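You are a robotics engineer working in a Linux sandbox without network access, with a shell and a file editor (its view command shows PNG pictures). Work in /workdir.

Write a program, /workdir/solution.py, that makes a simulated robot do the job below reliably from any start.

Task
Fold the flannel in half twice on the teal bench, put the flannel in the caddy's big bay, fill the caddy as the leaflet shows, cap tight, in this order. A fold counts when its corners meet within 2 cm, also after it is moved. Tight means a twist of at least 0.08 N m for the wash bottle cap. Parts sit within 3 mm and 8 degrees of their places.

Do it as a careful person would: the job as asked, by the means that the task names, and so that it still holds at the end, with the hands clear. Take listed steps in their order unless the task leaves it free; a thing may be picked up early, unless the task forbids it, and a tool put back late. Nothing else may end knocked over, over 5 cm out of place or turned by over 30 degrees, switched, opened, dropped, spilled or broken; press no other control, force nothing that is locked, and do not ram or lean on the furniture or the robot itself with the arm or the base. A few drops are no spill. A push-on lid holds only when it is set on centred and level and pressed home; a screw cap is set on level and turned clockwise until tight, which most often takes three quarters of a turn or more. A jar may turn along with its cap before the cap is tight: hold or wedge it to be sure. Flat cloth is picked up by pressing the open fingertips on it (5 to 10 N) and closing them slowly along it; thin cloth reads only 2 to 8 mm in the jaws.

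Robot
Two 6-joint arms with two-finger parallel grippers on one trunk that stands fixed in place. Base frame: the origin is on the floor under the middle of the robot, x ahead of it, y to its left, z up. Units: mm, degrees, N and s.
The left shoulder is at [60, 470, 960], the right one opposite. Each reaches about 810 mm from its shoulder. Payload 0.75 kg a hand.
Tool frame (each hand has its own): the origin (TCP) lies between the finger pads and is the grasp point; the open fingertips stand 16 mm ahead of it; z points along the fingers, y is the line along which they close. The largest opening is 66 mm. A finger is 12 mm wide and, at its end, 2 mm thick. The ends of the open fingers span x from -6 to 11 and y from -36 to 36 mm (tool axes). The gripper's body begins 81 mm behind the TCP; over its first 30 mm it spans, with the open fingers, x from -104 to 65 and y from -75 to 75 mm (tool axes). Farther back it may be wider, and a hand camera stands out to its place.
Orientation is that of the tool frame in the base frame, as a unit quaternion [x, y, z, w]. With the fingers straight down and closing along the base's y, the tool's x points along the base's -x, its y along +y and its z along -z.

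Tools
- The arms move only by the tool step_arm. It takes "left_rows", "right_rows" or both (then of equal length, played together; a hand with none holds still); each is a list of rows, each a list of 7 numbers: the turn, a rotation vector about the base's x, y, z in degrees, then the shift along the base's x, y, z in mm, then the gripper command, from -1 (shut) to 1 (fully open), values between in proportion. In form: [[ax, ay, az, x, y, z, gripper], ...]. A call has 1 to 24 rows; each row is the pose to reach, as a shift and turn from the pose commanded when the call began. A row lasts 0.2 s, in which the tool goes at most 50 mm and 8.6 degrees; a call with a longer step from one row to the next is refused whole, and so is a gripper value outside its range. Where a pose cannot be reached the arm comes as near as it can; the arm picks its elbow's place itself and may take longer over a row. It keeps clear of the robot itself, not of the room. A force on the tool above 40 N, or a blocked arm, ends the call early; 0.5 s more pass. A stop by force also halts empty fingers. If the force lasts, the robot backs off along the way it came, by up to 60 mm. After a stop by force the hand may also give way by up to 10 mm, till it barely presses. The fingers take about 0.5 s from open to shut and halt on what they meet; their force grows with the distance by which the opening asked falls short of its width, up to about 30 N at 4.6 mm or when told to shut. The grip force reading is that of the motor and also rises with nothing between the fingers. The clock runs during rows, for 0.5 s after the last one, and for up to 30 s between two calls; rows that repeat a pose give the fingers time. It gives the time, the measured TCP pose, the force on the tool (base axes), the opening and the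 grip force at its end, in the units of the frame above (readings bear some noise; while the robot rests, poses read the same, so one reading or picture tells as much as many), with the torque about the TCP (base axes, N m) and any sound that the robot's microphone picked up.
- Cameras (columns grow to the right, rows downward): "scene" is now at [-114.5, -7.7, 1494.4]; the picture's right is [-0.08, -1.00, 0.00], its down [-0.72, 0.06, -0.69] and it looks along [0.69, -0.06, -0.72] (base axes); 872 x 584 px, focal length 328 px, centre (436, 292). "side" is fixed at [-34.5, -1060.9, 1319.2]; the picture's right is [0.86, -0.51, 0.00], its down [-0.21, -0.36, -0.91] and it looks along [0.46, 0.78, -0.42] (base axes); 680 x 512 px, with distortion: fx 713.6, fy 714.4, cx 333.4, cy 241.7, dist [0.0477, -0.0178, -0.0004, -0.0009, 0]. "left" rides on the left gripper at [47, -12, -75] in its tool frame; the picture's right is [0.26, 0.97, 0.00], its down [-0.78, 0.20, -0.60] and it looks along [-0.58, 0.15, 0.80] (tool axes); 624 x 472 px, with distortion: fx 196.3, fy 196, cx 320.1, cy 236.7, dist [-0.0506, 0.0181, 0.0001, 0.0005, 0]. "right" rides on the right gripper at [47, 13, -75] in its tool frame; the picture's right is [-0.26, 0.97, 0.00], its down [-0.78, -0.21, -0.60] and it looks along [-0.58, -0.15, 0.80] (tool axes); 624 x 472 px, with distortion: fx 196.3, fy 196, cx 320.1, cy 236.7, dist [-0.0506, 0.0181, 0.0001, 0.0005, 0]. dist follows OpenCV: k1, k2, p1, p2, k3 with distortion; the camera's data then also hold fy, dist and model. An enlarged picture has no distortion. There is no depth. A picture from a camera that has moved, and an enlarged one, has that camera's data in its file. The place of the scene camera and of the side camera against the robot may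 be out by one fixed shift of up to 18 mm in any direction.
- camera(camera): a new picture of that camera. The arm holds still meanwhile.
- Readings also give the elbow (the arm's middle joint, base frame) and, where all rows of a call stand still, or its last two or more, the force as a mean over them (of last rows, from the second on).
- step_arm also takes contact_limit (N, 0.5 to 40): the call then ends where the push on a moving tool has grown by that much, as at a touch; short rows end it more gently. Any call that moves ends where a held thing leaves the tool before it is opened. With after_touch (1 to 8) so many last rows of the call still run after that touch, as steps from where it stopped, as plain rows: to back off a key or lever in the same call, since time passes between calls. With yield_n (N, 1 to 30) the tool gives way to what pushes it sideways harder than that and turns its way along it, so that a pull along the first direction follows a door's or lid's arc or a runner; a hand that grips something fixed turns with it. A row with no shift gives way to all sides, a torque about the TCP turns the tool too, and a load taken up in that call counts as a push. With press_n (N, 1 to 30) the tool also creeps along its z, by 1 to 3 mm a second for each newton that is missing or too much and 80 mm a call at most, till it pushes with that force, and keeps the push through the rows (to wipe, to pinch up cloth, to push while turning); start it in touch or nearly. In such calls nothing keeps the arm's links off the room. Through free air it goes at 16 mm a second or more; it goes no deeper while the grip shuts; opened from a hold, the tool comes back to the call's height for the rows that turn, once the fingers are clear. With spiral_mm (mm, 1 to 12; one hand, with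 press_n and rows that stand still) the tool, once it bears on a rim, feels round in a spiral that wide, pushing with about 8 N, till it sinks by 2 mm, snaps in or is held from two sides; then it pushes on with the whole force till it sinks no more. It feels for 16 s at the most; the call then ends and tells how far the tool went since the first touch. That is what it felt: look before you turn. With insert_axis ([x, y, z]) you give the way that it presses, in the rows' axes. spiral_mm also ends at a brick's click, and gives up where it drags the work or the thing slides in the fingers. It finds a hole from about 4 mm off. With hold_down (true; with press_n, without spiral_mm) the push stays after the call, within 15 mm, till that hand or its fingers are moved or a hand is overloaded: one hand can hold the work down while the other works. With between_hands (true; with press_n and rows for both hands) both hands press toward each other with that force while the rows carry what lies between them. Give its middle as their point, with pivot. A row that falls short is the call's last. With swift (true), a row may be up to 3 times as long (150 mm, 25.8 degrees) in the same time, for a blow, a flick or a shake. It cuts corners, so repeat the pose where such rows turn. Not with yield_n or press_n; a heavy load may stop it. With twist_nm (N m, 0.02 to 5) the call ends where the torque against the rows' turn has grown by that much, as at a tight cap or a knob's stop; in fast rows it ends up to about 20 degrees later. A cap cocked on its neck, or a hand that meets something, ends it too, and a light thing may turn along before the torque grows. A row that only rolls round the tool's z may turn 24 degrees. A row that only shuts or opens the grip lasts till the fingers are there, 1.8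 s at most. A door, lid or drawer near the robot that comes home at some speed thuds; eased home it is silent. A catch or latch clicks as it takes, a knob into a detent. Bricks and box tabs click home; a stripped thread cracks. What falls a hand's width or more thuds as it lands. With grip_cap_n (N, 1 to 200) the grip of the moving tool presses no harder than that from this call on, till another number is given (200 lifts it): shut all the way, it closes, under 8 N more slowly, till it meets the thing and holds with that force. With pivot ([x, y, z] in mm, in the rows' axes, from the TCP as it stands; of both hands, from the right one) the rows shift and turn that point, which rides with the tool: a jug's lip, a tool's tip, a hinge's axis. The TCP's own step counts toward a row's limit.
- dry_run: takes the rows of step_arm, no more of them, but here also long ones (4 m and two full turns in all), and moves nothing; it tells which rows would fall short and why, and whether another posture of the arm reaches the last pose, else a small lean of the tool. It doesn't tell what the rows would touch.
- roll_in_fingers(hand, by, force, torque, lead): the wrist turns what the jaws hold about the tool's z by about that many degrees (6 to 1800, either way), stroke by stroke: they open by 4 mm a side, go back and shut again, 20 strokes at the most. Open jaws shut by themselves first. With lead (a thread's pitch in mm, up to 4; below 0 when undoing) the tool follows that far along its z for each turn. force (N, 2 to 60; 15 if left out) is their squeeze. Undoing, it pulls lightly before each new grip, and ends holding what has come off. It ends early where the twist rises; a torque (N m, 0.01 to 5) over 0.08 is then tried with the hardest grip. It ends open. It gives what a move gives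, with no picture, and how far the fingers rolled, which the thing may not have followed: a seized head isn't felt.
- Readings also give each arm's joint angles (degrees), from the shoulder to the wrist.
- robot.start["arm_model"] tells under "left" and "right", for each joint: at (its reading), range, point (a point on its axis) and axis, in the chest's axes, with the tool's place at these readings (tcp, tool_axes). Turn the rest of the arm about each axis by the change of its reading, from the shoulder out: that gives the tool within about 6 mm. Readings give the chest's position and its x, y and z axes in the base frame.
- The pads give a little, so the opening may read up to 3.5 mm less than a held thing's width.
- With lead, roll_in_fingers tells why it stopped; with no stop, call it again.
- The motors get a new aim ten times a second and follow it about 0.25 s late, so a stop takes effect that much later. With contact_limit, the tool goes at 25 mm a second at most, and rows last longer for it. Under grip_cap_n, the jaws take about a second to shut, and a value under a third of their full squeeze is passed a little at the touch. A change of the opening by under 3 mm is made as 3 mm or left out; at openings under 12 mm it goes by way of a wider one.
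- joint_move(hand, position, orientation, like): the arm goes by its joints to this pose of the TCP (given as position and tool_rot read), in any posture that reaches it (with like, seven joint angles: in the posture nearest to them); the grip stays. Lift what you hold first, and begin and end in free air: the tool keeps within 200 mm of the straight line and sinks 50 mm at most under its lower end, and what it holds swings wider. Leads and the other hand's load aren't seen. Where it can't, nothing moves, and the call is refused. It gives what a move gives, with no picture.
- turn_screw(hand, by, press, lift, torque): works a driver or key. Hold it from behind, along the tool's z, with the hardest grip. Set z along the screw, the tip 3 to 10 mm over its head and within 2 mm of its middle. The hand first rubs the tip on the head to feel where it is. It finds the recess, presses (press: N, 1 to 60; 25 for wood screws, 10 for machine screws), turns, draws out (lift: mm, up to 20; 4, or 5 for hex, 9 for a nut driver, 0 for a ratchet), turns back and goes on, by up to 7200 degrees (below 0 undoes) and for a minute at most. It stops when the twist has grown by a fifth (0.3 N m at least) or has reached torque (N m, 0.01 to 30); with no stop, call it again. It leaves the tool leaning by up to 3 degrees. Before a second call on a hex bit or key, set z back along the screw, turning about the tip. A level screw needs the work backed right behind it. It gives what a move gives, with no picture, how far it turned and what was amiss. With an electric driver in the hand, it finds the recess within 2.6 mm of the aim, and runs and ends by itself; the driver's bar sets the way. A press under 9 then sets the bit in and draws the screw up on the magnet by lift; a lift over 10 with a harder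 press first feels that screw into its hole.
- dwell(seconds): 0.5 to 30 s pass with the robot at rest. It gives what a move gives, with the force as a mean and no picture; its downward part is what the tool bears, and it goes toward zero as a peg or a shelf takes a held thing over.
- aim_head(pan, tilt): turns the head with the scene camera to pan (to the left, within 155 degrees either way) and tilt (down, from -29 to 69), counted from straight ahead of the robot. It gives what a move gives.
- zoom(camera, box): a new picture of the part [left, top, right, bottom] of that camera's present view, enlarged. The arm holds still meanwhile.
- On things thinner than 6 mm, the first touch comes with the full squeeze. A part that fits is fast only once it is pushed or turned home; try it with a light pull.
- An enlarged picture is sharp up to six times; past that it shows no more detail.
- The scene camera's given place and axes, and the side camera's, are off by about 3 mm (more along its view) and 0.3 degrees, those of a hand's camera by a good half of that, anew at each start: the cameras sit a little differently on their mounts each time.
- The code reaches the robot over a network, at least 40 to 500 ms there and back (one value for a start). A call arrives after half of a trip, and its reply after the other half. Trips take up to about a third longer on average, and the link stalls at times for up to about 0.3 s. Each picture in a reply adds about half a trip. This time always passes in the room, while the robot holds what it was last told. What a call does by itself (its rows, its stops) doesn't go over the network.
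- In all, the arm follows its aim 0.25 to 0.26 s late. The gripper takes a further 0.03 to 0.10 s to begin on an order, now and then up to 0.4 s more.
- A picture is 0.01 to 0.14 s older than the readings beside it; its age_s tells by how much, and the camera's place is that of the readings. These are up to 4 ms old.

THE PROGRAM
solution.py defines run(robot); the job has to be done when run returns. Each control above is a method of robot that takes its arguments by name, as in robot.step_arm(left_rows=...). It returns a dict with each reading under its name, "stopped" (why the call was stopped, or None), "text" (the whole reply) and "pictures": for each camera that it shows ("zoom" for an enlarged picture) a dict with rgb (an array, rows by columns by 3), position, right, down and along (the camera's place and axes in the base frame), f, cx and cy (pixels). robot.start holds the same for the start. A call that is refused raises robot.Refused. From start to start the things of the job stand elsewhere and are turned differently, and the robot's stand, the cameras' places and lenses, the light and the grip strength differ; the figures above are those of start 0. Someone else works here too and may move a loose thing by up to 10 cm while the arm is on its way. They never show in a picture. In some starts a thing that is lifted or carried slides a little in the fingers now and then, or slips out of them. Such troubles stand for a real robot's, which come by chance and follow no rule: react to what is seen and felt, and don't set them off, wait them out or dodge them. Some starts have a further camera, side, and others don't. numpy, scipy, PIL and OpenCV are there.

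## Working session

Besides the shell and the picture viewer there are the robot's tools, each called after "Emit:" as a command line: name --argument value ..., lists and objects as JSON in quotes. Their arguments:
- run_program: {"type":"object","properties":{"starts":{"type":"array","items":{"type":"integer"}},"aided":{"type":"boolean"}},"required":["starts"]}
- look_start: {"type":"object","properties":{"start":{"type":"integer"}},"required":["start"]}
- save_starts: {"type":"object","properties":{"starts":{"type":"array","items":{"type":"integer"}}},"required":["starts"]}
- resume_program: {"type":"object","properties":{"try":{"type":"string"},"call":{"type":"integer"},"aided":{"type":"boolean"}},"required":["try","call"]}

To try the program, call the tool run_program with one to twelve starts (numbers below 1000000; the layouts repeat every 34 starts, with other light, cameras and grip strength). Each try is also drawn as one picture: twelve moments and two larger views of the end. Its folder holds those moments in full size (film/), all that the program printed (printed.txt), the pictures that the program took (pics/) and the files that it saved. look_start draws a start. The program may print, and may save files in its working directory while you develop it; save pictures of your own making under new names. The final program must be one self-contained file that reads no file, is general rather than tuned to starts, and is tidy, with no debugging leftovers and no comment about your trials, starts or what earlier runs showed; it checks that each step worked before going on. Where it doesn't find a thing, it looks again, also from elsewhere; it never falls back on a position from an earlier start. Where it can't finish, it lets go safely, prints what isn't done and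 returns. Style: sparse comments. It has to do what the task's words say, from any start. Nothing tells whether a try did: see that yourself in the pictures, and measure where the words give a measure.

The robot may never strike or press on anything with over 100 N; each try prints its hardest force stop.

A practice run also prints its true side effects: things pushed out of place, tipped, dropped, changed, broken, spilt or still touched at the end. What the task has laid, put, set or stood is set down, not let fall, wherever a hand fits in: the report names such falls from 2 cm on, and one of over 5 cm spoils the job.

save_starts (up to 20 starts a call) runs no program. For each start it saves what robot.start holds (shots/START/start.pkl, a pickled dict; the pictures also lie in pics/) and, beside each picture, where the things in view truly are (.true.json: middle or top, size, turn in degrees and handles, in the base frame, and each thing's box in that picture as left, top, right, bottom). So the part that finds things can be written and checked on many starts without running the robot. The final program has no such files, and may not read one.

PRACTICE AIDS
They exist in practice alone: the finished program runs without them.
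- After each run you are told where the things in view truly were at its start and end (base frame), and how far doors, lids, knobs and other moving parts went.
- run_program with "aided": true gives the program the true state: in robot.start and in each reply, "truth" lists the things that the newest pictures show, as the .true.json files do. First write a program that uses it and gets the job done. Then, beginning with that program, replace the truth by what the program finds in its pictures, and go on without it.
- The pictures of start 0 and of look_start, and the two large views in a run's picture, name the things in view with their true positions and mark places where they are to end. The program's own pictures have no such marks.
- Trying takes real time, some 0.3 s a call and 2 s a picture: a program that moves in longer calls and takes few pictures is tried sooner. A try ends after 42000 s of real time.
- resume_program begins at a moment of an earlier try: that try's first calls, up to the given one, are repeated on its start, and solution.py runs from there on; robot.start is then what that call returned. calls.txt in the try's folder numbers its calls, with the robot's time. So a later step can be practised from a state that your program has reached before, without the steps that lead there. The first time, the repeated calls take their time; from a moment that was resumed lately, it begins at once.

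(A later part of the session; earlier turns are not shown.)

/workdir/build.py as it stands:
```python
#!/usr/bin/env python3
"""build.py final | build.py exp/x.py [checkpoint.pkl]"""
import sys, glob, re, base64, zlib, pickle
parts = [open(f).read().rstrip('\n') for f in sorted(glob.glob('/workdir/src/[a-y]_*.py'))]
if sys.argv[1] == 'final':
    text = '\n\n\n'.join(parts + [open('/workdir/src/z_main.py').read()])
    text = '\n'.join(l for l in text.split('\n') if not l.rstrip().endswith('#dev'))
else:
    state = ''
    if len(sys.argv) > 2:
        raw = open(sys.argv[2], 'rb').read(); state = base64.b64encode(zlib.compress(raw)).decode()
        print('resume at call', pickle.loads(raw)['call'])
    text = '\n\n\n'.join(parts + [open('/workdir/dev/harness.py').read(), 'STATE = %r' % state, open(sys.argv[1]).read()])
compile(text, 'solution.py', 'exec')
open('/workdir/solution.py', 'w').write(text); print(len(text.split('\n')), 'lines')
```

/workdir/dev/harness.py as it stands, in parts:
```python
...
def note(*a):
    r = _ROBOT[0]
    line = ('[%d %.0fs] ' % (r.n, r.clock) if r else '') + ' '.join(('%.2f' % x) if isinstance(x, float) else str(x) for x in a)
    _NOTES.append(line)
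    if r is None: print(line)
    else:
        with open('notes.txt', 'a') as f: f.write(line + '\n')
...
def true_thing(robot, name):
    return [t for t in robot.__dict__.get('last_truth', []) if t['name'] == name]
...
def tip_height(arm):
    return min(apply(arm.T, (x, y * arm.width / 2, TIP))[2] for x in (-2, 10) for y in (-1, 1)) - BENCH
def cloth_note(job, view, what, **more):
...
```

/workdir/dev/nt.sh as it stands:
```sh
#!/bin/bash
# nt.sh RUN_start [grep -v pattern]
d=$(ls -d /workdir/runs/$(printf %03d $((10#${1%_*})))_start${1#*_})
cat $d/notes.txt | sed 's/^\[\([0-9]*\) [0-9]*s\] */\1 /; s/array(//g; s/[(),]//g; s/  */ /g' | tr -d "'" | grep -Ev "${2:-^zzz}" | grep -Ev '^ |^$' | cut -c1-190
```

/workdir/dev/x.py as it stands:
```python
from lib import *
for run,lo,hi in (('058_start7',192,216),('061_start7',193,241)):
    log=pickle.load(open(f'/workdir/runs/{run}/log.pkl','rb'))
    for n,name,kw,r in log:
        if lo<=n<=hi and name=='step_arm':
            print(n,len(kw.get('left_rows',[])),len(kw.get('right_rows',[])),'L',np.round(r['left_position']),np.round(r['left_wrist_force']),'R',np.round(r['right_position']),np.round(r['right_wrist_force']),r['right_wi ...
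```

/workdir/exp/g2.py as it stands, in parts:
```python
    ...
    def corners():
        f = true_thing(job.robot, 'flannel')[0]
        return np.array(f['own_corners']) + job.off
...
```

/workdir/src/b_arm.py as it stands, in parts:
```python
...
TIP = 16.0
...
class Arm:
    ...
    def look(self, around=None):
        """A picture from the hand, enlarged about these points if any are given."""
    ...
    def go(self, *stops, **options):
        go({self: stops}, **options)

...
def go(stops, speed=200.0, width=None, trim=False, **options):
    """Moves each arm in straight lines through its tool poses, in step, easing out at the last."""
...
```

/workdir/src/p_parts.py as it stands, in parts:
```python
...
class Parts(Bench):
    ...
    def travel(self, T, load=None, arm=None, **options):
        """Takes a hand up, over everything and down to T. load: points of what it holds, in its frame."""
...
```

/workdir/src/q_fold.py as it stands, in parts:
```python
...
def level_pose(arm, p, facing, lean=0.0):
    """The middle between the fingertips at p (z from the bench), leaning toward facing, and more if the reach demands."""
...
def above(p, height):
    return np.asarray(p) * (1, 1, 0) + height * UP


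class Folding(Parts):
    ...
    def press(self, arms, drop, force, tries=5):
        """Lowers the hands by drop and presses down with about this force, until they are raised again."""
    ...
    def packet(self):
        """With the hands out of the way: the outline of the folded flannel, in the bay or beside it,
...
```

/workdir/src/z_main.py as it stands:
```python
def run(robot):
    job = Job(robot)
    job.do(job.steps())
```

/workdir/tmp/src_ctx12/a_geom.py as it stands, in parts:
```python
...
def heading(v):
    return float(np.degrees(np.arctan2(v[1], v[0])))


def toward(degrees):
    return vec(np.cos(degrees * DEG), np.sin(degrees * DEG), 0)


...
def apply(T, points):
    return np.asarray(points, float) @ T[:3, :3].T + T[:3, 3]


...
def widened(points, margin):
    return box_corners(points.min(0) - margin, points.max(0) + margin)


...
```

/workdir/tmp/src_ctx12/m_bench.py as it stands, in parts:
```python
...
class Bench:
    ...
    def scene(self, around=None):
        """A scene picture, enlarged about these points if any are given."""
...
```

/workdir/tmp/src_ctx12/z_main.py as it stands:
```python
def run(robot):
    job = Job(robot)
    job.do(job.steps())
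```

Emit:
resume_program --try "083_start63" --call 126 --aided true

```text
start 63: the program ran to its end; ended at 356 s after 41 calls; force stops 0; side effects: none; picture: runs/091_start63/film.png
truly, at the start (base frame, mm): flannel middle [504.0, 295.0, 741.0], its own corners [[400.0, 491.0, 741.0], [312.0, 202.0, 741.0], [600.0, 107.0, 741.0], [689.0, 396.0, 743.0]], 100% lying open; teal bench top [620.0, 80.0, 740.0], turned -90.0 degrees; caddy's big bay top [551.0, -70.0, 748.0], turned -90.0 degrees; velvet record brush middle [423.0, -326.0, 758.0], turned -174.0 degrees; record wash bottle middle [437.0, -256.0, 780.0], turned 109.0 degrees; record weight middle [337.0, -250.0, 758.0], turned -115.0 degrees; spindle adapter middle [545.0, -431.0, 749.0], turned 11.0 degrees; spindle adapter middle [527.0, -244.0, 749.0], turned -9.0 degrees; stylus brush middle [650.0, -312.0, 760.0], turned -111.0 degrees; wash bottle cap middle [413.0, -438.0, 749.0], turned -100.0 degrees; record care caddy middle [485.0, -70.0, 761.0], turned -90.0 degrees; brush stand middle [595.0, -235.0, 749.0], turned 180.0 degrees
truly, at the end (base frame, mm): flannel middle [408.0, 148.0, 745.0], its own corners [[491.0, 205.0, 742.0], [488.0, 213.0, 743.0], [488.0, 202.0, 751.0], [484.0, 204.0, 741.0]], 27% lying open; teal bench top [620.0, 80.0, 740.0], turned -90.0 degrees; caddy's big bay top [551.0, -70.0, 748.0], turned -90.0 degrees; velvet record brush middle [423.0, -326.0, 758.0], turned -174.0 degrees; record wash bottle middle [437.0, -256.0, 780.0], turned 109.0 degrees; record weight middle [337.0, -250.0, 758.0], turned -115.0 degrees; spindle adapter middle [545.0, -431.0, 749.0], turned 11.0 degrees; spindle adapter middle [527.0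, -244.0, 749.0], turned -9.0 degrees; stylus brush middle [650.0, -312.0, 760.0], turned -111.0 degrees; wash bottle cap middle [413.0, -438.0, 749.0], turned -100.0 degrees; record care caddy middle [485.0, -70.0, 761.0], turned -90.0 degrees; leaflet middle [826.0, -43.0, 873.0], turned -82.0 degrees
```

```bash
cd /workdir/dev; python3 corners.py 091_63; ./nt.sh 091_63 'TRUE|follow|outer'
```

```text
== 091_63
131 packet    A[ 7 2 1]        D[ 2 9 2]        C[ 1 -5 17]      zB 1 max 21 (2d 14)
149 packet    A[ 7 2 1]        D[ 2 10 2]       C[ 4 -5 16]      zB 1 max 21 (2d 15)
153 look      A[ 7 2 2]        D[ 2 10 2]       C[ 4 -2 5]       zB 1 max 12 (2d 12)
155 look      A[ 7 2 2]        D[ 2 10 2]       C[ 5 -3 5]       zB 1 max 13 (2d 13)
158 look      A[ 7 2 1]        D[ 3 10 2]       C[ 4 -2 9]       zB 1 max 14 (2d 12)
162 look      A[ 8 2 2]        D[ 3 10 2]       C[ 5 -2 7]       zB 1 max 13 (2d 12)
164 look      A[ 7 2 2]        D[ 3 10 2]       C[ 4 -1 8]       zB 1 max 13 (2d 11)
167 look      A[ 7 2 1]        D[ 3 10 2]       C[ 4 -1 10]      zB 1 max 14 (2d 11)
131 packet [[-209.0 289.0] [-223.0 141.0] [-80.0 149.0] [-70.0 292.0]] [143.1 162.74] -1.60 -60.49
135 press [left 3.0 push 5.0 f 4.2 [-5.6 2.7] right 2.5 push 5.0 f 2.9 [-1.3 -2.1]]
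136 press [right 2.1 push 7.1 f 4.6 [-5.6 -7.9]]
137 slid [left [ 5.6 -1.9 -0.3] right [6. 7.7 0.3]]
148 CHECKPOINT round
149 packet [[-202.0 300.0] [-228.0 160.0] [-85.0 129.0] [-65.0 263.0]] [158.63 145.44] -11.83 61.38
152 press [left 3.7 push 4.0 f 3.5 [-0.3 1.2]]
153 tips vs D [-16.32 4.09 2.62] [-22.84 -20.96 1.71] 25.90
155 tips vs D [-18.1 -2.69 2.04] [-22.47 -19.73 1.5 ] 17.60
158 tips vs D [-18.05 -3.55 37.28] [-22.52 -20.56 36.67] 17.60
161 press [left 3.6 push 4.0 f 6.0 [-3.9 3.5]]
162 tips vs D [-18.37 4.92 3.34] [-24.68 -19.62 1.55] 25.40
164 tips vs D [-20.52 -2.14 2.57] [-25.06 -19.62 1.32] 18.10
167 tips vs D [-17.36 -0.43 37.38] [-21.83 -17.92 36.1 ] 18.10
167 END wall 113.19 cpu 2.75
```

```bash
cd /workdir; sed -i 's/^TRIALS = .*/TRIALS = [(3, 26, 8, -4), (3, 26, 8, -7), (-3, 32, 12, -7)]/' exp/r5.py; ./build.py exp/r5.py runs/091_start63/ck_round.pkl
```

```text
resume at call 148
2292 lines
```

Emit:
resume_program --try "091_start63" --call 148 --aided true

```text
start 63: the program ran to its end; ended at 371 s after 31 calls; force stops 0; side effects: none; picture: runs/092_start63/film.png
truly, at the start (base frame, mm): flannel middle [504.0, 295.0, 741.0], its own corners [[400.0, 491.0, 741.0], [312.0, 202.0, 741.0], [600.0, 107.0, 741.0], [689.0, 396.0, 743.0]], 100% lying open; teal bench top [620.0, 80.0, 740.0], turned -90.0 degrees; caddy's big bay top [551.0, -70.0, 748.0], turned -90.0 degrees; velvet record brush middle [423.0, -326.0, 758.0], turned -174.0 degrees; record wash bottle middle [437.0, -256.0, 780.0], turned 109.0 degrees; record weight middle [337.0, -250.0, 758.0], turned -115.0 degrees; spindle adapter middle [545.0, -431.0, 749.0], turned 11.0 degrees; spindle adapter middle [527.0, -244.0, 749.0],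 turned -9.0 degrees; stylus brush middle [650.0, -312.0, 760.0], turned -111.0 degrees; wash bottle cap middle [413.0, -438.0, 749.0], turned -100.0 degrees; record care caddy middle [485.0, -70.0, 761.0], turned -90.0 degrees; brush stand middle [595.0, -235.0, 749.0], turned 180.0 degrees
truly, at the end (base frame, mm): flannel middle [409.0, 153.0, 745.0], its own corners [[491.0, 211.0, 742.0], [487.0, 213.0, 743.0], [488.0, 207.0, 759.0], [482.0, 210.0, 741.0]], 27% lying open; teal bench top [620.0, 80.0, 740.0], turned -90.0 degrees; caddy's big bay top [551.0, -70.0, 748.0], turned -90.0 degrees; velvet record brush middle [423.0, -326.0, 758.0], turned -174.0 degrees; record wash bottle middle [437.0, -256.0, 780.0], turned 109.0 degrees; record weight middle [337.0, -250.0, 758.0], turned -115.0 degrees; spindle adapter middle [545.0, -431.0, 749.0], turned 11.0 degrees; spindle adapter middle [527.0, -244.0, 749.0], turned -9.0 degrees; stylus brush middle [650.0, -312.0, 760.0], turned -111.0 degrees; wash bottle cap middle [413.0, -438.0, 749.0], turned -100.0 degrees; record care caddy middle [485.0, -70.0, 761.0], turned -90.0 degrees; leaflet middle [826.0, -43.0, 873.0], turned -82.0 degrees
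```

```bash
cd /workdir/dev; python3 corners.py 092_63; ./nt.sh 092_63 'TRUE|follow|outer'
```

```text
== 092_63
149 packet    A[ 7 2 1]        D[ 2 10 2]       C[ 4 -5 16]      zB 1 max 21 (2d 15)
154 look      A[ 7 2 2]        D[ 2 10 1]       C[ 4 -2 6]       zB 1 max 13 (2d 12)
156 look      A[ 7 1 2]        D[ -1 7 3]       C[ 5 -3 9]       zB 1 max 13 (2d 12)
159 look      A[ 7 2 1]        D[ 2 9 2]        C[ 4 -5 16]      zB 1 max 20 (2d 14)
164 look      A[ 7 3 1]        D[ 2 8 0]        C[ 4 -1 9]       zB 1 max 13 (2d 10)
166 look      A[ 6 0 1]        D[ 1 2 1]        C[ 2 -4 17]      zB 1 max 17 (2d 6)
169 look      A[ 7 2 1]        D[ 2 5 2]        C[ 5 -3 16]      zB 1 max 17 (2d 9)
174 look      A[ 7 2 1]        D[ 2 5 2]        C[ 5 -1 9]       zB 1 max 10 (2d 7)
176 look      A[ 7 -1 1]       D[ 3 -3 3]       C[ 5 -1 14]      zB 1 max 15 (2d 7)
179 look      A[ 9 2 1]        D[ 4 4 2]        C[ 6 -2 18]      zB 1 max 19 (2d 9)
149 packet [[-202.0 300.0] [-228.0 160.0] [-85.0 129.0] [-65.0 263.0]] [159.03 145.44] -11.83 61.53
152 press [left 2.4 push 4.0 f 1.1 [0.5 0.4]]
153 press [left 2.0 push 6.9 f 2.2 [-0.9 2. ]]
154 tips vs D [-16.72 3.09 1. ] [-23.58 -21.82 2.73] 25.90
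156 tips vs D [-14.51 -1.04 -0.74] [-19.26 -18.15 0.49] 17.80
159 tips vs D [-15.94 -5.02 37.89] [-20.75 -21.6 39.08] 17.30
162 press [left 1.2 push 4.0 f 1.4 [-2. 0.8]]
163 press [left 0.9 push 6.6 f 1.6 [-0.5 1.5]]
164 tips vs D [-16.88 3.09 0.96] [-24.28 -21.85 4.08] 26.20
166 tips vs D [-16.8 3.65 0.22] [-21.56 -12.55 2.21] 17.00
169 tips vs D [-18.59 -2.73 36.27] [-23.25 -18.44 38.22] 16.50
172 press [left 0.8 push 4.0 f -0.4 [ 1.1 -0.6]]
173 press [left -0.1 push 8.0 f 2.0 [-2.2 0.7]]
174 tips vs D [-15.13 8.59 -2.09] [-24.08 -22.31 1.73] 32.40
176 tips vs D [-16.75 6.18 -2.11] [-22. -11.82 0.2 ] 18.90
179 tips vs D [-17.38 -2.58 35.38] [-23.18 -22.7 37.94] 21.10
179 END wall 79.25 cpu 1.64
```

```bash
cd /workdir
cat > exp/r6.py <<'E'
def true_corners(job):
    f = true_thing(job.robot, 'flannel')
    return np.array(f[0]['own_corners']) + job.off

def peek(job, R, P, what='look'):
    cloth_note(job, job.scene(widened(P, 70)), what)
    note('   tip vs D', apply(R.T, (4, 0, TIP)) - true_corners(job)[1], tip_height(R))

def experiment(job):
    L = job.left
    outline, quarters = job.packet()
    yaw = heading(outline.corners[3] - outline.corners[0])
    ahead, out = toward(yaw), toward(yaw + 90)
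    A, D, C, B = P = true_corners(job)
    for k, (INSIDE, BACK, DRAG) in enumerate(TRIALS):
        A, D, C, B = P = true_corners(job)
        p = D - out * INSIDE - ahead * BACK
        def at(h, d=0): return level_pose(L, above(p - out * d, h), yaw, 10)
        job.travel(at(35), arm=L, width=0)
        cloth_note(job, L.look(widened(P, 50)), 'hand')
        L.go(at(16), speed=60, trim=True)
        job.press([L], 15, 4, 2)
        peek(job, L, P)
        if DRAG:
            L.go(at(1, DRAG), speed=20)
            peek(job, L, P)
            cloth_note(job, L.look(widened(P, 50)), 'hand')
        L.go(at(40, DRAG), speed=60)
        peek(job, L, P)
TRIALS = [(2, 20, 11), (16, 12, 0), (2, 20, 11), (16, 12, 0)]
E
./build.py exp/r6.py runs/091_start63/ck_round.pkl
```

```text
resume at call 148
2287 lines
```

Emit:
resume_program --try "091_start63" --call 148 --aided true

```text
start 63: the program ran to its end; ended at 376 s after 36 calls; force stops 0; side effects: none; picture: runs/093_start63/film.png
truly, at the start (base frame, mm): flannel middle [504.0, 295.0, 741.0], its own corners [[400.0, 491.0, 741.0], [312.0, 202.0, 741.0], [600.0, 107.0, 741.0], [689.0, 396.0, 743.0]], 100% lying open; teal bench top [620.0, 80.0, 740.0], turned -90.0 degrees; caddy's big bay top [551.0, -70.0, 748.0], turned -90.0 degrees; velvet record brush middle [423.0, -326.0, 758.0], turned -174.0 degrees; record wash bottle middle [437.0, -256.0, 780.0], turned 109.0 degrees; record weight middle [337.0, -250.0, 758.0], turned -115.0 degrees; spindle adapter middle [545.0, -431.0, 749.0], turned 11.0 degrees; spindle adapter middle [527.0, -244.0, 749.0], turned -9.0 degrees; stylus brush middle [650.0, -312.0, 760.0], turned -111.0 degrees; wash bottle cap middle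 [413.0, -438.0, 749.0], turned -100.0 degrees; record care caddy middle [485.0, -70.0, 761.0], turned -90.0 degrees; brush stand middle [595.0, -235.0, 749.0], turned 180.0 degrees
truly, at the end (base frame, mm): flannel middle [406.0, 142.0, 745.0], its own corners [[490.0, 197.0, 742.0], [489.0, 205.0, 742.0], [487.0, 195.0, 750.0], [484.0, 196.0, 741.0]], 27% lying open; teal bench top [620.0, 80.0, 740.0], turned -90.0 degrees; caddy's big bay top [551.0, -70.0, 748.0], turned -90.0 degrees; velvet record brush middle [423.0, -326.0, 758.0], turned -174.0 degrees; record wash bottle middle [437.0, -256.0, 780.0], turned 109.0 degrees; record weight middle [337.0, -250.0, 758.0], turned -115.0 degrees; spindle adapter middle [545.0, -431.0, 749.0], turned 11.0 degrees; spindle adapter middle [527.0, -244.0, 749.0], turned -9.0 degrees; stylus brush middle [650.0, -312.0, 760.0], turned -111.0 degrees; wash bottle cap middle [413.0, -438.0, 749.0], turned -100.0 degrees; record care caddy middle [485.0, -70.0, 761.0], turned -90.0 degrees; leaflet middle [826.0, -43.0, 873.0], turned -82.0 degrees; brush stand middle [595.0, -235.0, 749.0], turned 180.0 degrees
```

```bash
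cd /workdir/dev; python3 corners.py 093_63; ./nt.sh 093_63 'TRUE|follow|outer'
```

```text
== 093_63
149 packet    A[ 7 2 1]        D[ 2 10 2]       C[ 4 -5 16]      zB 1 max 21 (2d 15)
154 look      A[ 7 2 2]        D[ 2 10 1]       C[ 4 -5 16]      zB 1 max 21 (2d 15)
156 look      A[ 7 2 2]        D[ 3 7 1]        C[ 4 -6 18]      zB 1 max 21 (2d 13)
159 look      A[ 7 3 1]        D[ 3 10 2]       C[ 5 -4 16]      zB 1 max 20 (2d 14)
165 look      A[ 6 1 2]        D[ 4 9 1]        C[ 4 -1 5]       zB 1 max 11 (2d 10)
167 look      A[ 6 1 1]        D[ 4 9 2]        C[ 3 -2 9]       zB 1 max 13 (2d 11)
172 look      A[ 6 2 2]        D[ 3 10 1]       C[ 3 -1 9]       zB 1 max 14 (2d 11)
174 look      A[ 6 2 2]        D[ 5 6 1]        C[ 5 -3 14]      zB 1 max 16 (2d 9)
177 look      A[ 7 2 1]        D[ 5 9 1]        C[ 4 -1 10]      zB 1 max 14 (2d 10)
182 look      A[ 6 1 3]        D[ 4 9 2]        C[ 3 -1 5]       zB 0 max 11 (2d 10)
184 look      A[ 6 2 1]        D[ 3 10 1]       C[ 3 0 9]        zB 1 max 13 (2d 10)
149 packet [[-202.0 300.0] [-228.0 160.0] [-84.0 129.0] [-65.0 263.0]] [158.63 145.44] -11.71 62.13
153 press [left -0.3 push 4.0 f 4.5 [-0.3 -0.5]]
154 tip vs D [-20.33 4.85 -1.28] -0.31
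156 tip vs D [-20.15 5.68 -1.5 ] -0.51
159 tip vs D [-22.7 -5.93 37.52] 39.48
163 press [left 3.9 push 4.0 f 2.1 [-3.6 1.9]]
164 press [left 3.6 push 5.9 f 3.9 [-1.4 1.8]]
165 tip vs D [-18.33 -11.61 2.71] 3.64
167 tip vs D [-18.98 -11.18 38.32] 40.27
171 press [left -0.5 push 4.0 f 5.6 [-2.2 2. ]]
172 tip vs D [-21.96 5.66 -1.48] -0.49
174 tip vs D [-21.92 6.17 -1.29] -0.28
177 tip vs D [-23.3 -7.82 38.82] 39.78
181 press [left 3.6 push 4.0 f 6.4 [-5.4 3.6]]
182 tip vs D [-17.1 -11.46 2.62] 3.57
184 tip vs D [-16.55 -13.23 39.31] 40.26
184 END wall 68.42 cpu 1.77
```

```bash
cd /workdir && ls && wc -l src/*.py && cat src/q_fold.py
```

```text
build.py
dev
exp
mont.py
pics
runs
shots
show.py
solution.py
src
start0
tmp
tools_m.py
   239 src/a_geom.py
   330 src/b_arm.py
   224 src/c_fit.py
   181 src/d_shapes.py
    79 src/e_room.py
   110 src/f_flannel.py
   109 src/m_bench.py
   418 src/p_parts.py
   426 src/q_fold.py
    24 src/y_job.py
     3 src/z_main.py
  2143 total
# ---------------------------------------------------------------- folding

TURNED_OVER = pose(R=np.diag([-1.0, 1.0, -1.0]))
TURNED_ROUND = pose(R=np.diag([-1.0, -1.0, 1.0]))
# For so many layers: the jaws' opening, how far in from the left and right they pinch, their forward tilt, their push.
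PINCHES = {1: (36, (26, 26), 1, 5), 2: (48, (16, 26), 3, 7)}
# For the left and right end of the edge that is laid: how far it will unroll from the hand; its aim, ahead and to the
# left of the corner below (the inner layers come to stand out); what a miss weighs.
LAYS = {1: ((50, 43), [(-1, -1, 0), (3, -1, 0)], [(1, 1), (1, 0)]),
        2: ((31, 31), [(0, 0, 0), (-4, 0, 0)], [(0.2, 0.2), (1, 1)])}


def tip_pose(arm, p, yaw=0.0, width=0.0, lean=10.0, dip=0.0):
    """The hand turned to the other one, jaws along yaw, its nearer fingertip at p (z from the bench).
    It leans further, and then tips forward, as far as its reach demands."""
    side = np.sign(arm.shoulder[1])
    for total in np.arange(lean, 85):
        over = min(total, max(lean, 35))
        R = rot(np.cross(toward(yaw), UP) * (dip + total - over) * DEG) @ hand_pose(p, yaw - 90 * side, over)[:3, :3]
        T = pose(p + UP * (BENCH + 6 * np.sin(over * DEG)), R) @ pose((-4, side * width / 2, -TIP))
        if arm.stretch(T) < -8:
            break
    return T


def level_pose(arm, p, facing, lean=0.0):
    """The middle between the fingertips at p (z from the bench), leaning toward facing, and more if the reach demands."""
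    for lean in np.arange(lean, 60, 0.5):
        T = hand_pose(p + UP * (BENCH + 6 * np.sin(lean * DEG)), facing, lean) @ pose((-4, 0, -TIP))
        if arm.stretch(T) < -10:
            break
    return T


def above(p, height):
    return np.asarray(p) * (1, 1, 0) + height * UP


class Folding(Parts):
    """Folds the flannel with both hands, always from its near edge to its far one, in a lane beside the caddy."""

    def __init__(self, robot):
        super().__init__(robot)
        self.pattern = self.hold = None

    @property
    def lane(self):
        """The near edge before a fold, the far edge after it, and the right edge."""
        x, y = self.caddy[:2, 3]
        return max(292, x - 155), min(max(450, x - 10), 410 - 1.1 * y), y + 143

    def flannel(self):
        """With the hands out of the way: a view of the flannel on the bench, and its outline."""
        self.park_both()
        low, high = self.caddy[:3, 3] + vec(-240, 60, 0), self.caddy[:3, 3] + vec(260, 700, 0)
        view = self.scene(box_corners(low, high))
        view.hide(apply(self.caddy, box_corners((-165, -103, 0), (165, 103, RIM))), 2)
        view.hide(apply(self.leaflet, PAGE * (1, 1, 0.94) + 18 * UP), 0)
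        points = flannel_points(view, low, high, 2)
        if len(points) < 8000:
            raise Trouble("the flannel was not found")
        outline = Outline(points if len(points) > 70000 else flannel_points(view, low, high, 5))
        note('outline', outline.corners[:, :2].round().tolist(), 2 * outline.half[:2], outline.yaw); cloth_note(self, view, 'flannel', seen=outline.corners)  #dev
        return view, outline

    # Hands on the cloth

    def poses(self, points, yaw=0.0, share=25.0, **shape):
        """Poses for the hands at these points. Close together they lean apart, the right one by share at least."""
        poses = {arm: tip_pose(arm, p, yaw, **shape) for arm, p in points.items()}
        if len(points) == 2 and norm(points[self.left] - points[self.right]) < 200:
            poses[self.right] = tip_pose(self.right, points[self.right], yaw, lean=share, **shape)
            lean = np.degrees(np.arcsin(poses[self.right][:3, 2] @ toward(yaw + 90)))
            poses[self.left] = tip_pose(self.left, points[self.left], yaw, lean=max(64 - lean, 20), **shape)
        return poses

    def move(self, stops, speed, yaw=0.0, trim=False, arms=None, **shape):
        poses = [self.poses(points, yaw, **shape) for points in stops]
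        go({arm: [P[arm] for P in poses] for arm in arms or stops[0]}, speed=speed, width=shape.get("width"), trim=trim)

    def hover(self, points, yaw=0.0, **shape):
        for arm, T in self.poses(points, yaw, **shape).items():
            self.travel(T, arm=arm, width=shape.get("width", 0))

    def press(self, arms, drop, force, tries=5):
        """Lowers the hands by drop and presses down with about this force, until they are raised again."""
        free = {arm: np.clip(arm.value("wrist_force")[2], 1.5, 6) for arm in arms}
        more = dict.fromkeys(arms, force)
        for lower in [drop] + [0] * (tries - 1):
            for arm in more:
                arm.push += more[arm]
            if lower:
                go({arm: [shifted(arm.aim, -UP * lower)] for arm in more}, speed=30)
            else:
                play({arm: ([arm.holding(arm.goal)], arm.grip) for arm in more})
            short = {arm: force + free[arm] - arm.value("wrist_force")[2] for arm in more}
            note('  press', [(a.side, '%.1f push %.1f f %.1f' % (tip_height(a), a.push, force - short[a]), a.value('wrist_force')[:2]) for a in more])  #dev
            more = {arm: max(min(short[arm], force), (580 / norm((arm.aim[:3, 3] - arm.shoulder)[:2])) ** 2)
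                    for arm in more if short[arm] > force / 5}
            if not more:
                break

    def tow(self, arm, spot, shift):
        """Pulls the flannel along by a spot near its leading edge, under the shut fingertips."""
        T = hand_pose(above(spot, BENCH + 2), heading(shift), 20) @ pose((-4, 0, -TIP))
        self.travel(shifted(T, 40 * UP), arm=arm, width=0)
        arm.go(shifted(T, 10 * UP), speed=80)
        self.press([arm], 10, 8)
        arm.go(shifted(arm.aim, shift), speed=40)
        note('  towed', shift, arm.value('wrist_force'), tip_height(arm))  #dev
        arm.go(shifted(arm.aim, 50 * UP), speed=80)

    def slide(self, outline, end, spots):
        """Drags the folded flannel to this pose under the shut fingertips, set on these spots of it.
        Where the leaflet leaves too little room, the hands draw it back, or draw it up into a wave."""
        def least(T):
            return apply(T, SQUARE * outline.half).min(0) * vec(1, 1, 0)

        change = gap(end, outline.T)
        bound = np.minimum(least(outline.T), least(end))
        path = [nudged(outline.T, change * s) for s in np.linspace(0, 1, int(norm(change * vec(1, 1, 0, 0, 0, 190)) / 25) + 2)]
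        path = [shifted(T, np.maximum(bound - least(T), 0)) for T in path]

        def at(T, height):
            rim = apply(T, lattice(-outline.half, outline.half * (1, 1, 0), 10))
            local = apply(inv(self.leaflet), rim) * (1 / self.leaflet[0, 0], 1, 0)
            over = max(np.minimum(local[:, 0] + 8, 1.5 * (255 - local[:, 1])).max(), 0) * (T is not path[0])
            points = {arm: above(apply(T, spot), height) for arm, spot in spots.items()}
            return {arm: p - toward(0) * np.clip(p[0] - 304, 0, over) for arm, p in points.items()}

        self.hover(at(path[0], 40))
        self.move([at(path[0], 12)], 80)
        self.press(spots, 11, 5)
        self.move([at(T, 1) for T in path[1:]], 70)
        note('  slid', [(a.side, a.value('wrist_force')) for a in spots])  #dev
        self.move([at(path[-1], 50)], 80)

    def corner(self, arm, guess, ahead, inward, layers, inset=14, within=30):
        view = arm.look(widened(guess[None], 35 + max(within, 30)))
        view.hide(apply(self.caddy, box_corners((-165, -103, 0), (165, 103, RIM))), 6)
        seen = corner_in(view, guess, ahead, inward, 1.5 * layers, inset, within)
        note('  corner', arm.side, seen if seen is None else (seen[:2], (seen - guess)[:2])); keep_view(view, what='corner', guess=guess, seen=seen)  #dev
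        return seen

    def gather(self, arms):
        """Shuts the pressing fingers slowly. Returns False if a stop cut that short."""
        try:
            set_widths(arms, 0, int(arms[0].width / 13) + 1)
        except Stopped:
            return False
        return True

    def pinch(self, outline, layers):
        """Pinches up the near edge, with all its layers, by its two corners.
        Returns False if it is no longer where the outline has it."""
        (width, insets, dip, force), yaw = PINCHES[layers], outline.yaw
        ahead, inward = toward(yaw), {self.left: toward(yaw - 90), self.right: toward(yaw + 90)}
        corners, inset, missing = dict(zip(self.hands, outline.corners)), dict(zip(self.hands, insets)), self.hands

        def at(height, forward=0.0):
            return {arm: above(corners[arm] + inset[arm] * inward[arm] + (forward - 5.5) * ahead, height) for arm in self.hands}

        def left_behind(arm):
            seen = self.corner(arm, corners[arm], ahead, inward[arm], layers)
            return seen is not None and (seen - corners[arm]) @ (ahead + inward[arm]) < 20

        self.hover(at(40), yaw, width=width, dip=dip)
        for attempt in range(6):
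            for arm in missing:
                seen = self.corner(arm, corners[arm], ahead, inward[arm], layers, inset[arm])
                if not attempt and (seen is None or norm(seen - corners[arm]) > 16):
                    return False
                corners[arm] = corners[arm] if seen is None else seen
            self.move([at(7 + layers)], 60, yaw, True, missing, width=width, dip=dip)
            self.press(missing, 7 + layers, force + min(attempt, 3))
            note('  tips', [(a.side, apply(a.T, (4, -np.sign(a.shoulder[1]) * width / 2, TIP)) - at(BENCH)[a]) for a in missing])  #dev
            if self.gather(missing):
                note('  shut', self.left.width, self.right.width)  #dev
                self.move([at(35, width / 2 + 8)], 60, yaw)
                missing = [arm for arm in self.hands if arm.width < 1.1 * min(layers, 2) or layers > 1 and left_behind(arm)]
                note('  pinched', self.left.width, self.right.width, [a.side for a in missing])  #dev
                if not missing:
                    self.hold = norm(corners[self.left] - corners[self.right]) / 2 - vec(*insets)
                    return True
                self.move([at(4 + 2 * layers, width / 2 + 8)], 50, yaw)
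            set_widths(missing, width, 2)
            self.move([at(40)], 60, yaw, False, missing, width=width, dip=dip)
        raise Trouble("the flannel could not be pinched up")

    def apart(self, middle, yaw=0.0, lifts=(0, 0)):
        return {arm: middle + toward(yaw + 90) * out + UP * lift for arm, out, lift in zip(self.hands, self.hold * (1, -1), lifts)}

    def far_corners(self, marks, doubts, layers):
        """Corrects the marks of the far corners that lie on the bench, each by no more than its doubt, which then shrinks."""
        for k, (arm, way) in enumerate(zip(self.hands, (-90, 90))):
            seen = self.corner(arm, marks[k], toward(180), toward(way), layers, within=doubts[k])
            if seen is not None:
                marks[k], doubts[k] = (marks[k] + seen) / 2 if doubts[k] < 10 else seen, 8

    def draw_back(self, outline, layers, corners):
        """Draws the held flannel into the lane. Returns the marks of its far corners, and their doubts."""
        _, far, edge = self.lane
        track, cramp, lifts = edge + outline.half[1] - 3, max(450 - far, 0), np.zeros(2)
        for _ in range(2):
            self.move([self.apart(vec(far - back + cramp, track, height + cramp), lifts=lifts)
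                       for back, height in ((190, 85), (232, 100))], 90)
            self.move([self.apart(vec(far - 130, track, 92))], 80)
            marks, doubts = above(corners + (far - HALF, track, 0), BENCH), [55, 55]
            self.far_corners(marks, doubts, layers)
            lifts = np.clip(marks[:, 0] - far, 0, 35)
            if lifts.max() < 12:
                break
        return marks, doubts

    def laid_ends(self, marks, layers, turned, patch, ends):
        """Where the ends of the held edge will lie once it unrolls: roughly by the crease, then finely by the pattern."""
        middle, frame = marks.mean(0), flat_pose(*marks.mean(0)[:2], heading(marks[0] - marks[1]) - 90)
        view = self.scene(widened(np.r_[marks, marks - (HALF + 10, 0, 0)], 30))
        local = apply(inv(frame), flannel_points(view, middle - (220, 170, 0), middle + (0, 170, 0), 7))
        crease = np.median([local[np.abs(local[:, 1] - y) < 6, 0].min(initial=0) for y in (-40, 0, 40)])
        if not -190 < crease < -100:
            raise Stopped("the flannel did not follow the hands")
        guess = laid_on(ends, marks + UP * 5 * layers + frame[:3, 0] * (2 * crease + 288), turned) @ turned
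        T, score = self.pattern.find(view, guess, *patch)
        note('  crease', crease, score, gap(T, guess)[:2]); cloth_note(self, view, 'over', marks=marks, ends=apply(T, ends), lines=apply(T, self.pattern.patch(*patch)))  #dev
        return apply(T if score > 0.45 else guess, ends)

    def fold(self, outline, layers, turned, patch, ends):
        """Lays the held edge on the far one, and anew while it misses. turned: the pose of the pattern on the turned
        part if all were exact; patch: the bounds of a piece that will lie flat; ends: the two ends of the held edge."""
        (bites, spare, weights), low = map(np.array, LAYS[layers]), 7 + 4 * layers
        marks, doubts = self.draw_back(outline, layers, apply(turned, ends))
        yaw = heading(marks[0] - marks[1]) - 90
        ahead, points = toward(yaw), self.apart(above((marks + spare).mean(0), low), yaw)
        points = {arm: points[arm] - ahead * bite for arm, bite in zip(self.hands, bites)}

        def arc(*stops):
            return [{arm: above(p - ahead * back, height) for arm, p in points.items()} for back, height in stops]

        for left in (4, 3, 2, 1, 0):
            self.move(arc((45, 80), (17, 52), (4, 28), (0, low)), 70, yaw)
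            self.far_corners(marks, doubts, layers)
            at = self.laid_ends(marks, layers, turned, patch, ends)
            hinge, misses = at.mean(0) - ahead * HALF, (marks + spare - at)[:, :2] * weights
            ways = (np.stack([np.tile(ahead, (2, 1)), np.cross(UP, at - hinge)], -1)[:, :2] * weights[..., None]).reshape(4, 2)
            slip, turn = np.linalg.lstsq(ways, misses.ravel(), rcond=None)[0]
            note('  over', (marks + spare - at)[:, :2].round(1).tolist(), slip, turn / DEG)  #dev
            if not left or np.abs(ways @ (slip, turn)).max() < (2.8 if left > 1 else 4):
                break
            self.move(arc((25, 50), (70, 88)), 80, yaw)
            points = {arm: p + ahead * slip * 1.15 + np.cross(UP, p - hinge) * turn * 0.8 for arm, p in points.items()}
        checkpoint(self, 'over%d' % layers)  #dev
        self.unroll(points, at, yaw, 3 + 3 * layers)
        cloth_note(self, self.scene(widened(marks, 30)), 'unrolled')  #dev

    def unroll(self, points, ends, yaw, height):
        """Opens the jaws forward from where the nearer fingers are, so that the edge unrolls, and strokes it out to its ends."""
        widths, ahead = vec(12, 22, 34, 50), toward(yaw)
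        poses = [self.poses(points, yaw, width=width) for width in widths]
        play({arm: (arm.commands([P[arm] for P in poses]), arm.grip_for(widths)) for arm in self.hands})
        points = {arm: above(points[arm] + ahead * ((end - points[arm]) @ ahead - 8), height) for arm, end in zip(self.hands, ends)}
        self.move([points], 50, yaw, width=44, dip=8)
        self.press(self.hands, 5, 4, 2)
        self.move([{arm: above(p, 35) for arm, p in points.items()}], 80, yaw, width=44, dip=8)

    def first_fold(self, outline):
        """Tows the open flannel if its near corners are cramped or far to reach, or else folds it."""
        lack = max(self.left.error[6] + 265, self.caddy[0, 3] - 195) - outline.corners[:2, 0].min()
        beyond = min(norm((outline.corners[1] - self.right.shoulder)[:2]) - 625, outline.corners[1:3, 1].min() - self.caddy[1, 3] - 125)
        if lack > 0:
            self.tow(self.left, apply(outline.T, (125, np.clip(12 * outline.yaw, -50, 110), 0)), toward(0) * (lack + 12))
        elif beyond > 18:
            self.tow(self.left, apply(outline.T, (-30, -130, 0)), toward(-90) * beyond)
        elif self.pinch(outline, 1):
            self.fold(outline, 1, TURNED_OVER, ((-85, -200), (-15, 200)), self.pattern.corners[:2])
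            checkpoint(self, 'fold1')  #dev

    def second_fold(self, outline):
        """Turns the halved flannel lengthwise into the lane, with its crease to the left, or else folds it again."""
        near, _, edge = self.lane
        crosswise = outline.half[0] < outline.half[1]
        if crosswise or abs(outline.yaw) > 15 or norm(outline.corners[:2].mean(0)[:2] - (near, edge + HALF / 2)) > 35:
            spots = apply(flat_pose(0, 0, 90 * crosswise, 0), [(110, 52, 0), (-130, -55, 0)])
            self.slide(outline, flat_pose(near + HALF, edge + HALF / 2, -4 - 90 * crosswise), dict(zip(self.hands, spots)))
            checkpoint(self, 'turned')  #dev
        elif self.pinch(outline, 2):
            turned = flat_pose(0, HALF / 2, -90, 0) @ TURNED_OVER @ TURNED_ROUND
            self.fold(outline, 2, turned, ((15, -85), (200, -15)), np.array([self.pattern.middles[1], self.pattern.corners[2]]))
            checkpoint(self, 'fold2')  #dev

    def fold_twice(self):
        """Looks at the flannel before each step, and goes by the size that it has."""
        for _ in range(14):
            view, outline = self.flannel()
            try:
                if outline.measures(HALF, HALF, 28):
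                    return
                if outline.measures(2 * HALF + 8, 2 * HALF + 8, 22):
                    outline.complete()
                    self.pattern = self.pattern or Pattern(view, outline)
                    self.first_fold(outline)
                elif self.pattern and outline.measures(HALF, 2 * HALF, 32):
                    self.second_fold(outline)
                else:
                    raise Trouble("the flannel does not lie flat and square")
            except Stopped as stop:
                note('STOPPED', stop)  #dev
                self.let_be()
        raise Trouble("the flannel could not be taken by its corners")

    # Into the bay

    @property
    def bay(self):
        return self.caddy @ pose(above(BAY, 0))

    def packet(self):
        """With the hands out of the way: the outline of the folded flannel, in the bay or beside it,
        and by how many quarter turns its loose corners, where the red hems meet, come to lie at the far left."""
        self.park_both()
        low, high = self.bay[:3, 3] + vec(-300, -115, 0), self.bay[:3, 3] + vec(135, 450, 0)
        view = self.scene(box_corners(low, high))
        points = flannel_points(view, low, high, 12, 0.65)
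        if len(points) < 8000:
            raise Trouble("the flannel was not found")
        outline, red = Outline(points), view.pick(redness(view), view.project(points + 12 * UP))
        view.hide(np.r_[points[::40], points[::40] + 30 * UP], 8)
        self.follow_caddy(view)
        hems = apply(inv(outline.T), points[red >= np.percentile(red, 95)]).mean(0)
        note('packet', apply(inv(self.bay), outline.corners)[:, :2].round().tolist(), 2 * outline.half[:2], outline.yaw, heading(hems)); cloth_note(self, view, 'packet', seen=outline.corners)  #dev
        return outline, round(wrap(45 - heading(hems)) / 90)

    def draw_in(self, start, end, lean=0.0):
        """Drags the packet within the bay under the right fingertips, which press on it at start."""
        shares = np.linspace(0, 1, int(norm(end - start) / 30) + 2)[1:]
        self.right.go(*(level_pose(self.right, above(start + (end - start) * s, 11), 78, lean * (1 - s)) for s in shares), speed=50)
        self.right.go(shifted(self.right.aim, 45 * UP), speed=60)

    def centre(self, outline):
        """Draws the packet, which is mostly inside the bay, to its middle."""
        arm, middle = self.right, apply(inv(self.bay), outline.corners.mean(0))
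        start = middle + vec(0, min(40 - middle[1], 0), 0)
        start, end = apply(self.bay, [start, start - middle])
        self.travel(level_pose(arm, above(start, 60), 78), width=30)
        arm.go(level_pose(arm, above(start, 25), 78), speed=80, trim=True)
        self.press([arm], 14, 6)
        self.draw_in(start, end)

    def beside_bay(self):
        """Where the packet waits to cross the wall: nearer to the robot if the reach demands it."""
        for x in range(-4, -45, -4):
            if max(norm((apply(self.bay, (x + dx, y, 0)) - arm.shoulder)[:2])
                   for arm, dx, y in ((self.left, 40, 130), (self.right, 0, 155))) < 715:
                break
        return self.bay @ pose((x, 221, 0))

    def cross_wall(self, outline):
        """The left hand presses the corners together and pushes, while the right one lifts the crease over the wall.
        Then the right one strokes back the top layer, which has run ahead, presses on all layers and draws them in."""
        left, right = self.hands
        ahead, inward = toward(outline.yaw), toward(outline.yaw + 90)
        pin, crease = outline.corners[3] - 36 * ahead - 26 * inward, outline.corners[1:3].mean(0) + 12 * inward
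        way = self.bay[:3, 1] * (131 - apply(inv(self.bay), pin)[1])
        pin = pin - ahead * np.clip(1.4 * (norm((pin + way - left.shoulder)[:2]) - 718), 0, 40)
        facings = {left: left.bearing(pin + way) - 10, right: right.bearing(crease) + 10}

        def at(arm, p, height):
            return level_pose(arm, above(p, height), facings[arm], 38 if arm is left else 30)

        self.travel(at(left, pin, 50), arm=left, width=30)
        self.travel(at(right, crease, 50), arm=right, width=42)
        go({left: [at(left, pin, 16)], right: [at(right, crease, 15)]}, speed=60, trim=True)
        self.press(self.hands, 13, 6, 3)
        if not self.gather([right]):
            return
        right.go(at(right, crease + 8 * inward, 30), at(right, crease + 20 * inward, 52), speed=50)
        note('  crease', right.width)  #dev
        if right.width < 1.2:
            return
        go({left: [at(left, pin + way * s, 3) for s in (0.55, 1)],
            right: [at(right, crease + way * s + slack * inward, height) for s, slack, height in ((0.55, 20, 52), (1, 12, 30))]}, speed=50)
        right.set_width(42, 3)
        start = apply(self.bay, (apply(inv(self.bay), crease)[0] + 12, 79, 0))
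        landing = [level_pose(right, above(start - back * self.bay[:3, 1], height), 78, 37) for back, height in ((27, 45), (27, 34), (0, 14))]
        right.go(shifted(right.aim, 22 * UP), speed=60)
        go({left: [at(left, pin + way + 17 * inward, 3)], right: landing[:1]}, speed=50)
        checkpoint(self, 'draped')  #dev
        right.go(landing[1], speed=50, trim=True)
        right.go(landing[2], speed=30)
        self.press([right], 3, 6, 3)
        cloth_note(self, self.scene(widened(outline.corners, 90)), 'pressed')  #dev
        left.go(shifted(left.aim, 50 * UP), speed=60)
        self.draw_in(start, apply(self.bay, (12, -58, 0)), 37)

    def stow(self):
        """Turns the packet's crease toward the caddy, and brings the packet over the wall into the bay."""
        for _ in range(10):
            (outline, quarters), beside = self.packet(), self.beside_bay()
            local, miss = apply(inv(self.bay), outline.points), gap(outline.T, beside)
            if (np.abs(local[:, :2]) < (92, 95)).mean(0).min() > 0.995:
                checkpoint(self, 'stowed')  #dev
                return
            try:
                if np.percentile(local[:, 1], 20) < 45:
                    self.centre(outline)
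                elif quarters:
                    spot = 62 * toward(30 if quarters > 0 else 100)
                    end = flat_pose(*outline.T[:2, 3], np.copysign(90, quarters))
                    self.slide(outline, end, {self.left: spot, self.right: -spot})
                elif np.abs(miss / vec(15, 10, 1, 1, 1, 8 * DEG)).max() > 1:
                    self.slide(outline, beside, {self.left: vec(30, 50, 0), self.right: vec(-45, -45, 0)})
                else:
                    checkpoint(self, 'beside')  #dev
                    self.cross_wall(outline)
            except Stopped as stop:
                note('STOPPED', stop)  #dev
            self.let_be()
        raise Trouble("the flannel could not be brought into the bay")

    def let_be(self):
        """Opens the hands that pinch the flannel, close over it, and raises them."""
        for arm in self.hands:
            if arm.width < 20 and arm.aim[2, 3] < BENCH + 130:
                arm.go(shifted(arm.aim, UP * min(BENCH + 42 - arm.aim[2, 3], 0)), speed=50)
                arm.set_width(46, 2)
            self.rise(arm, 80)
```

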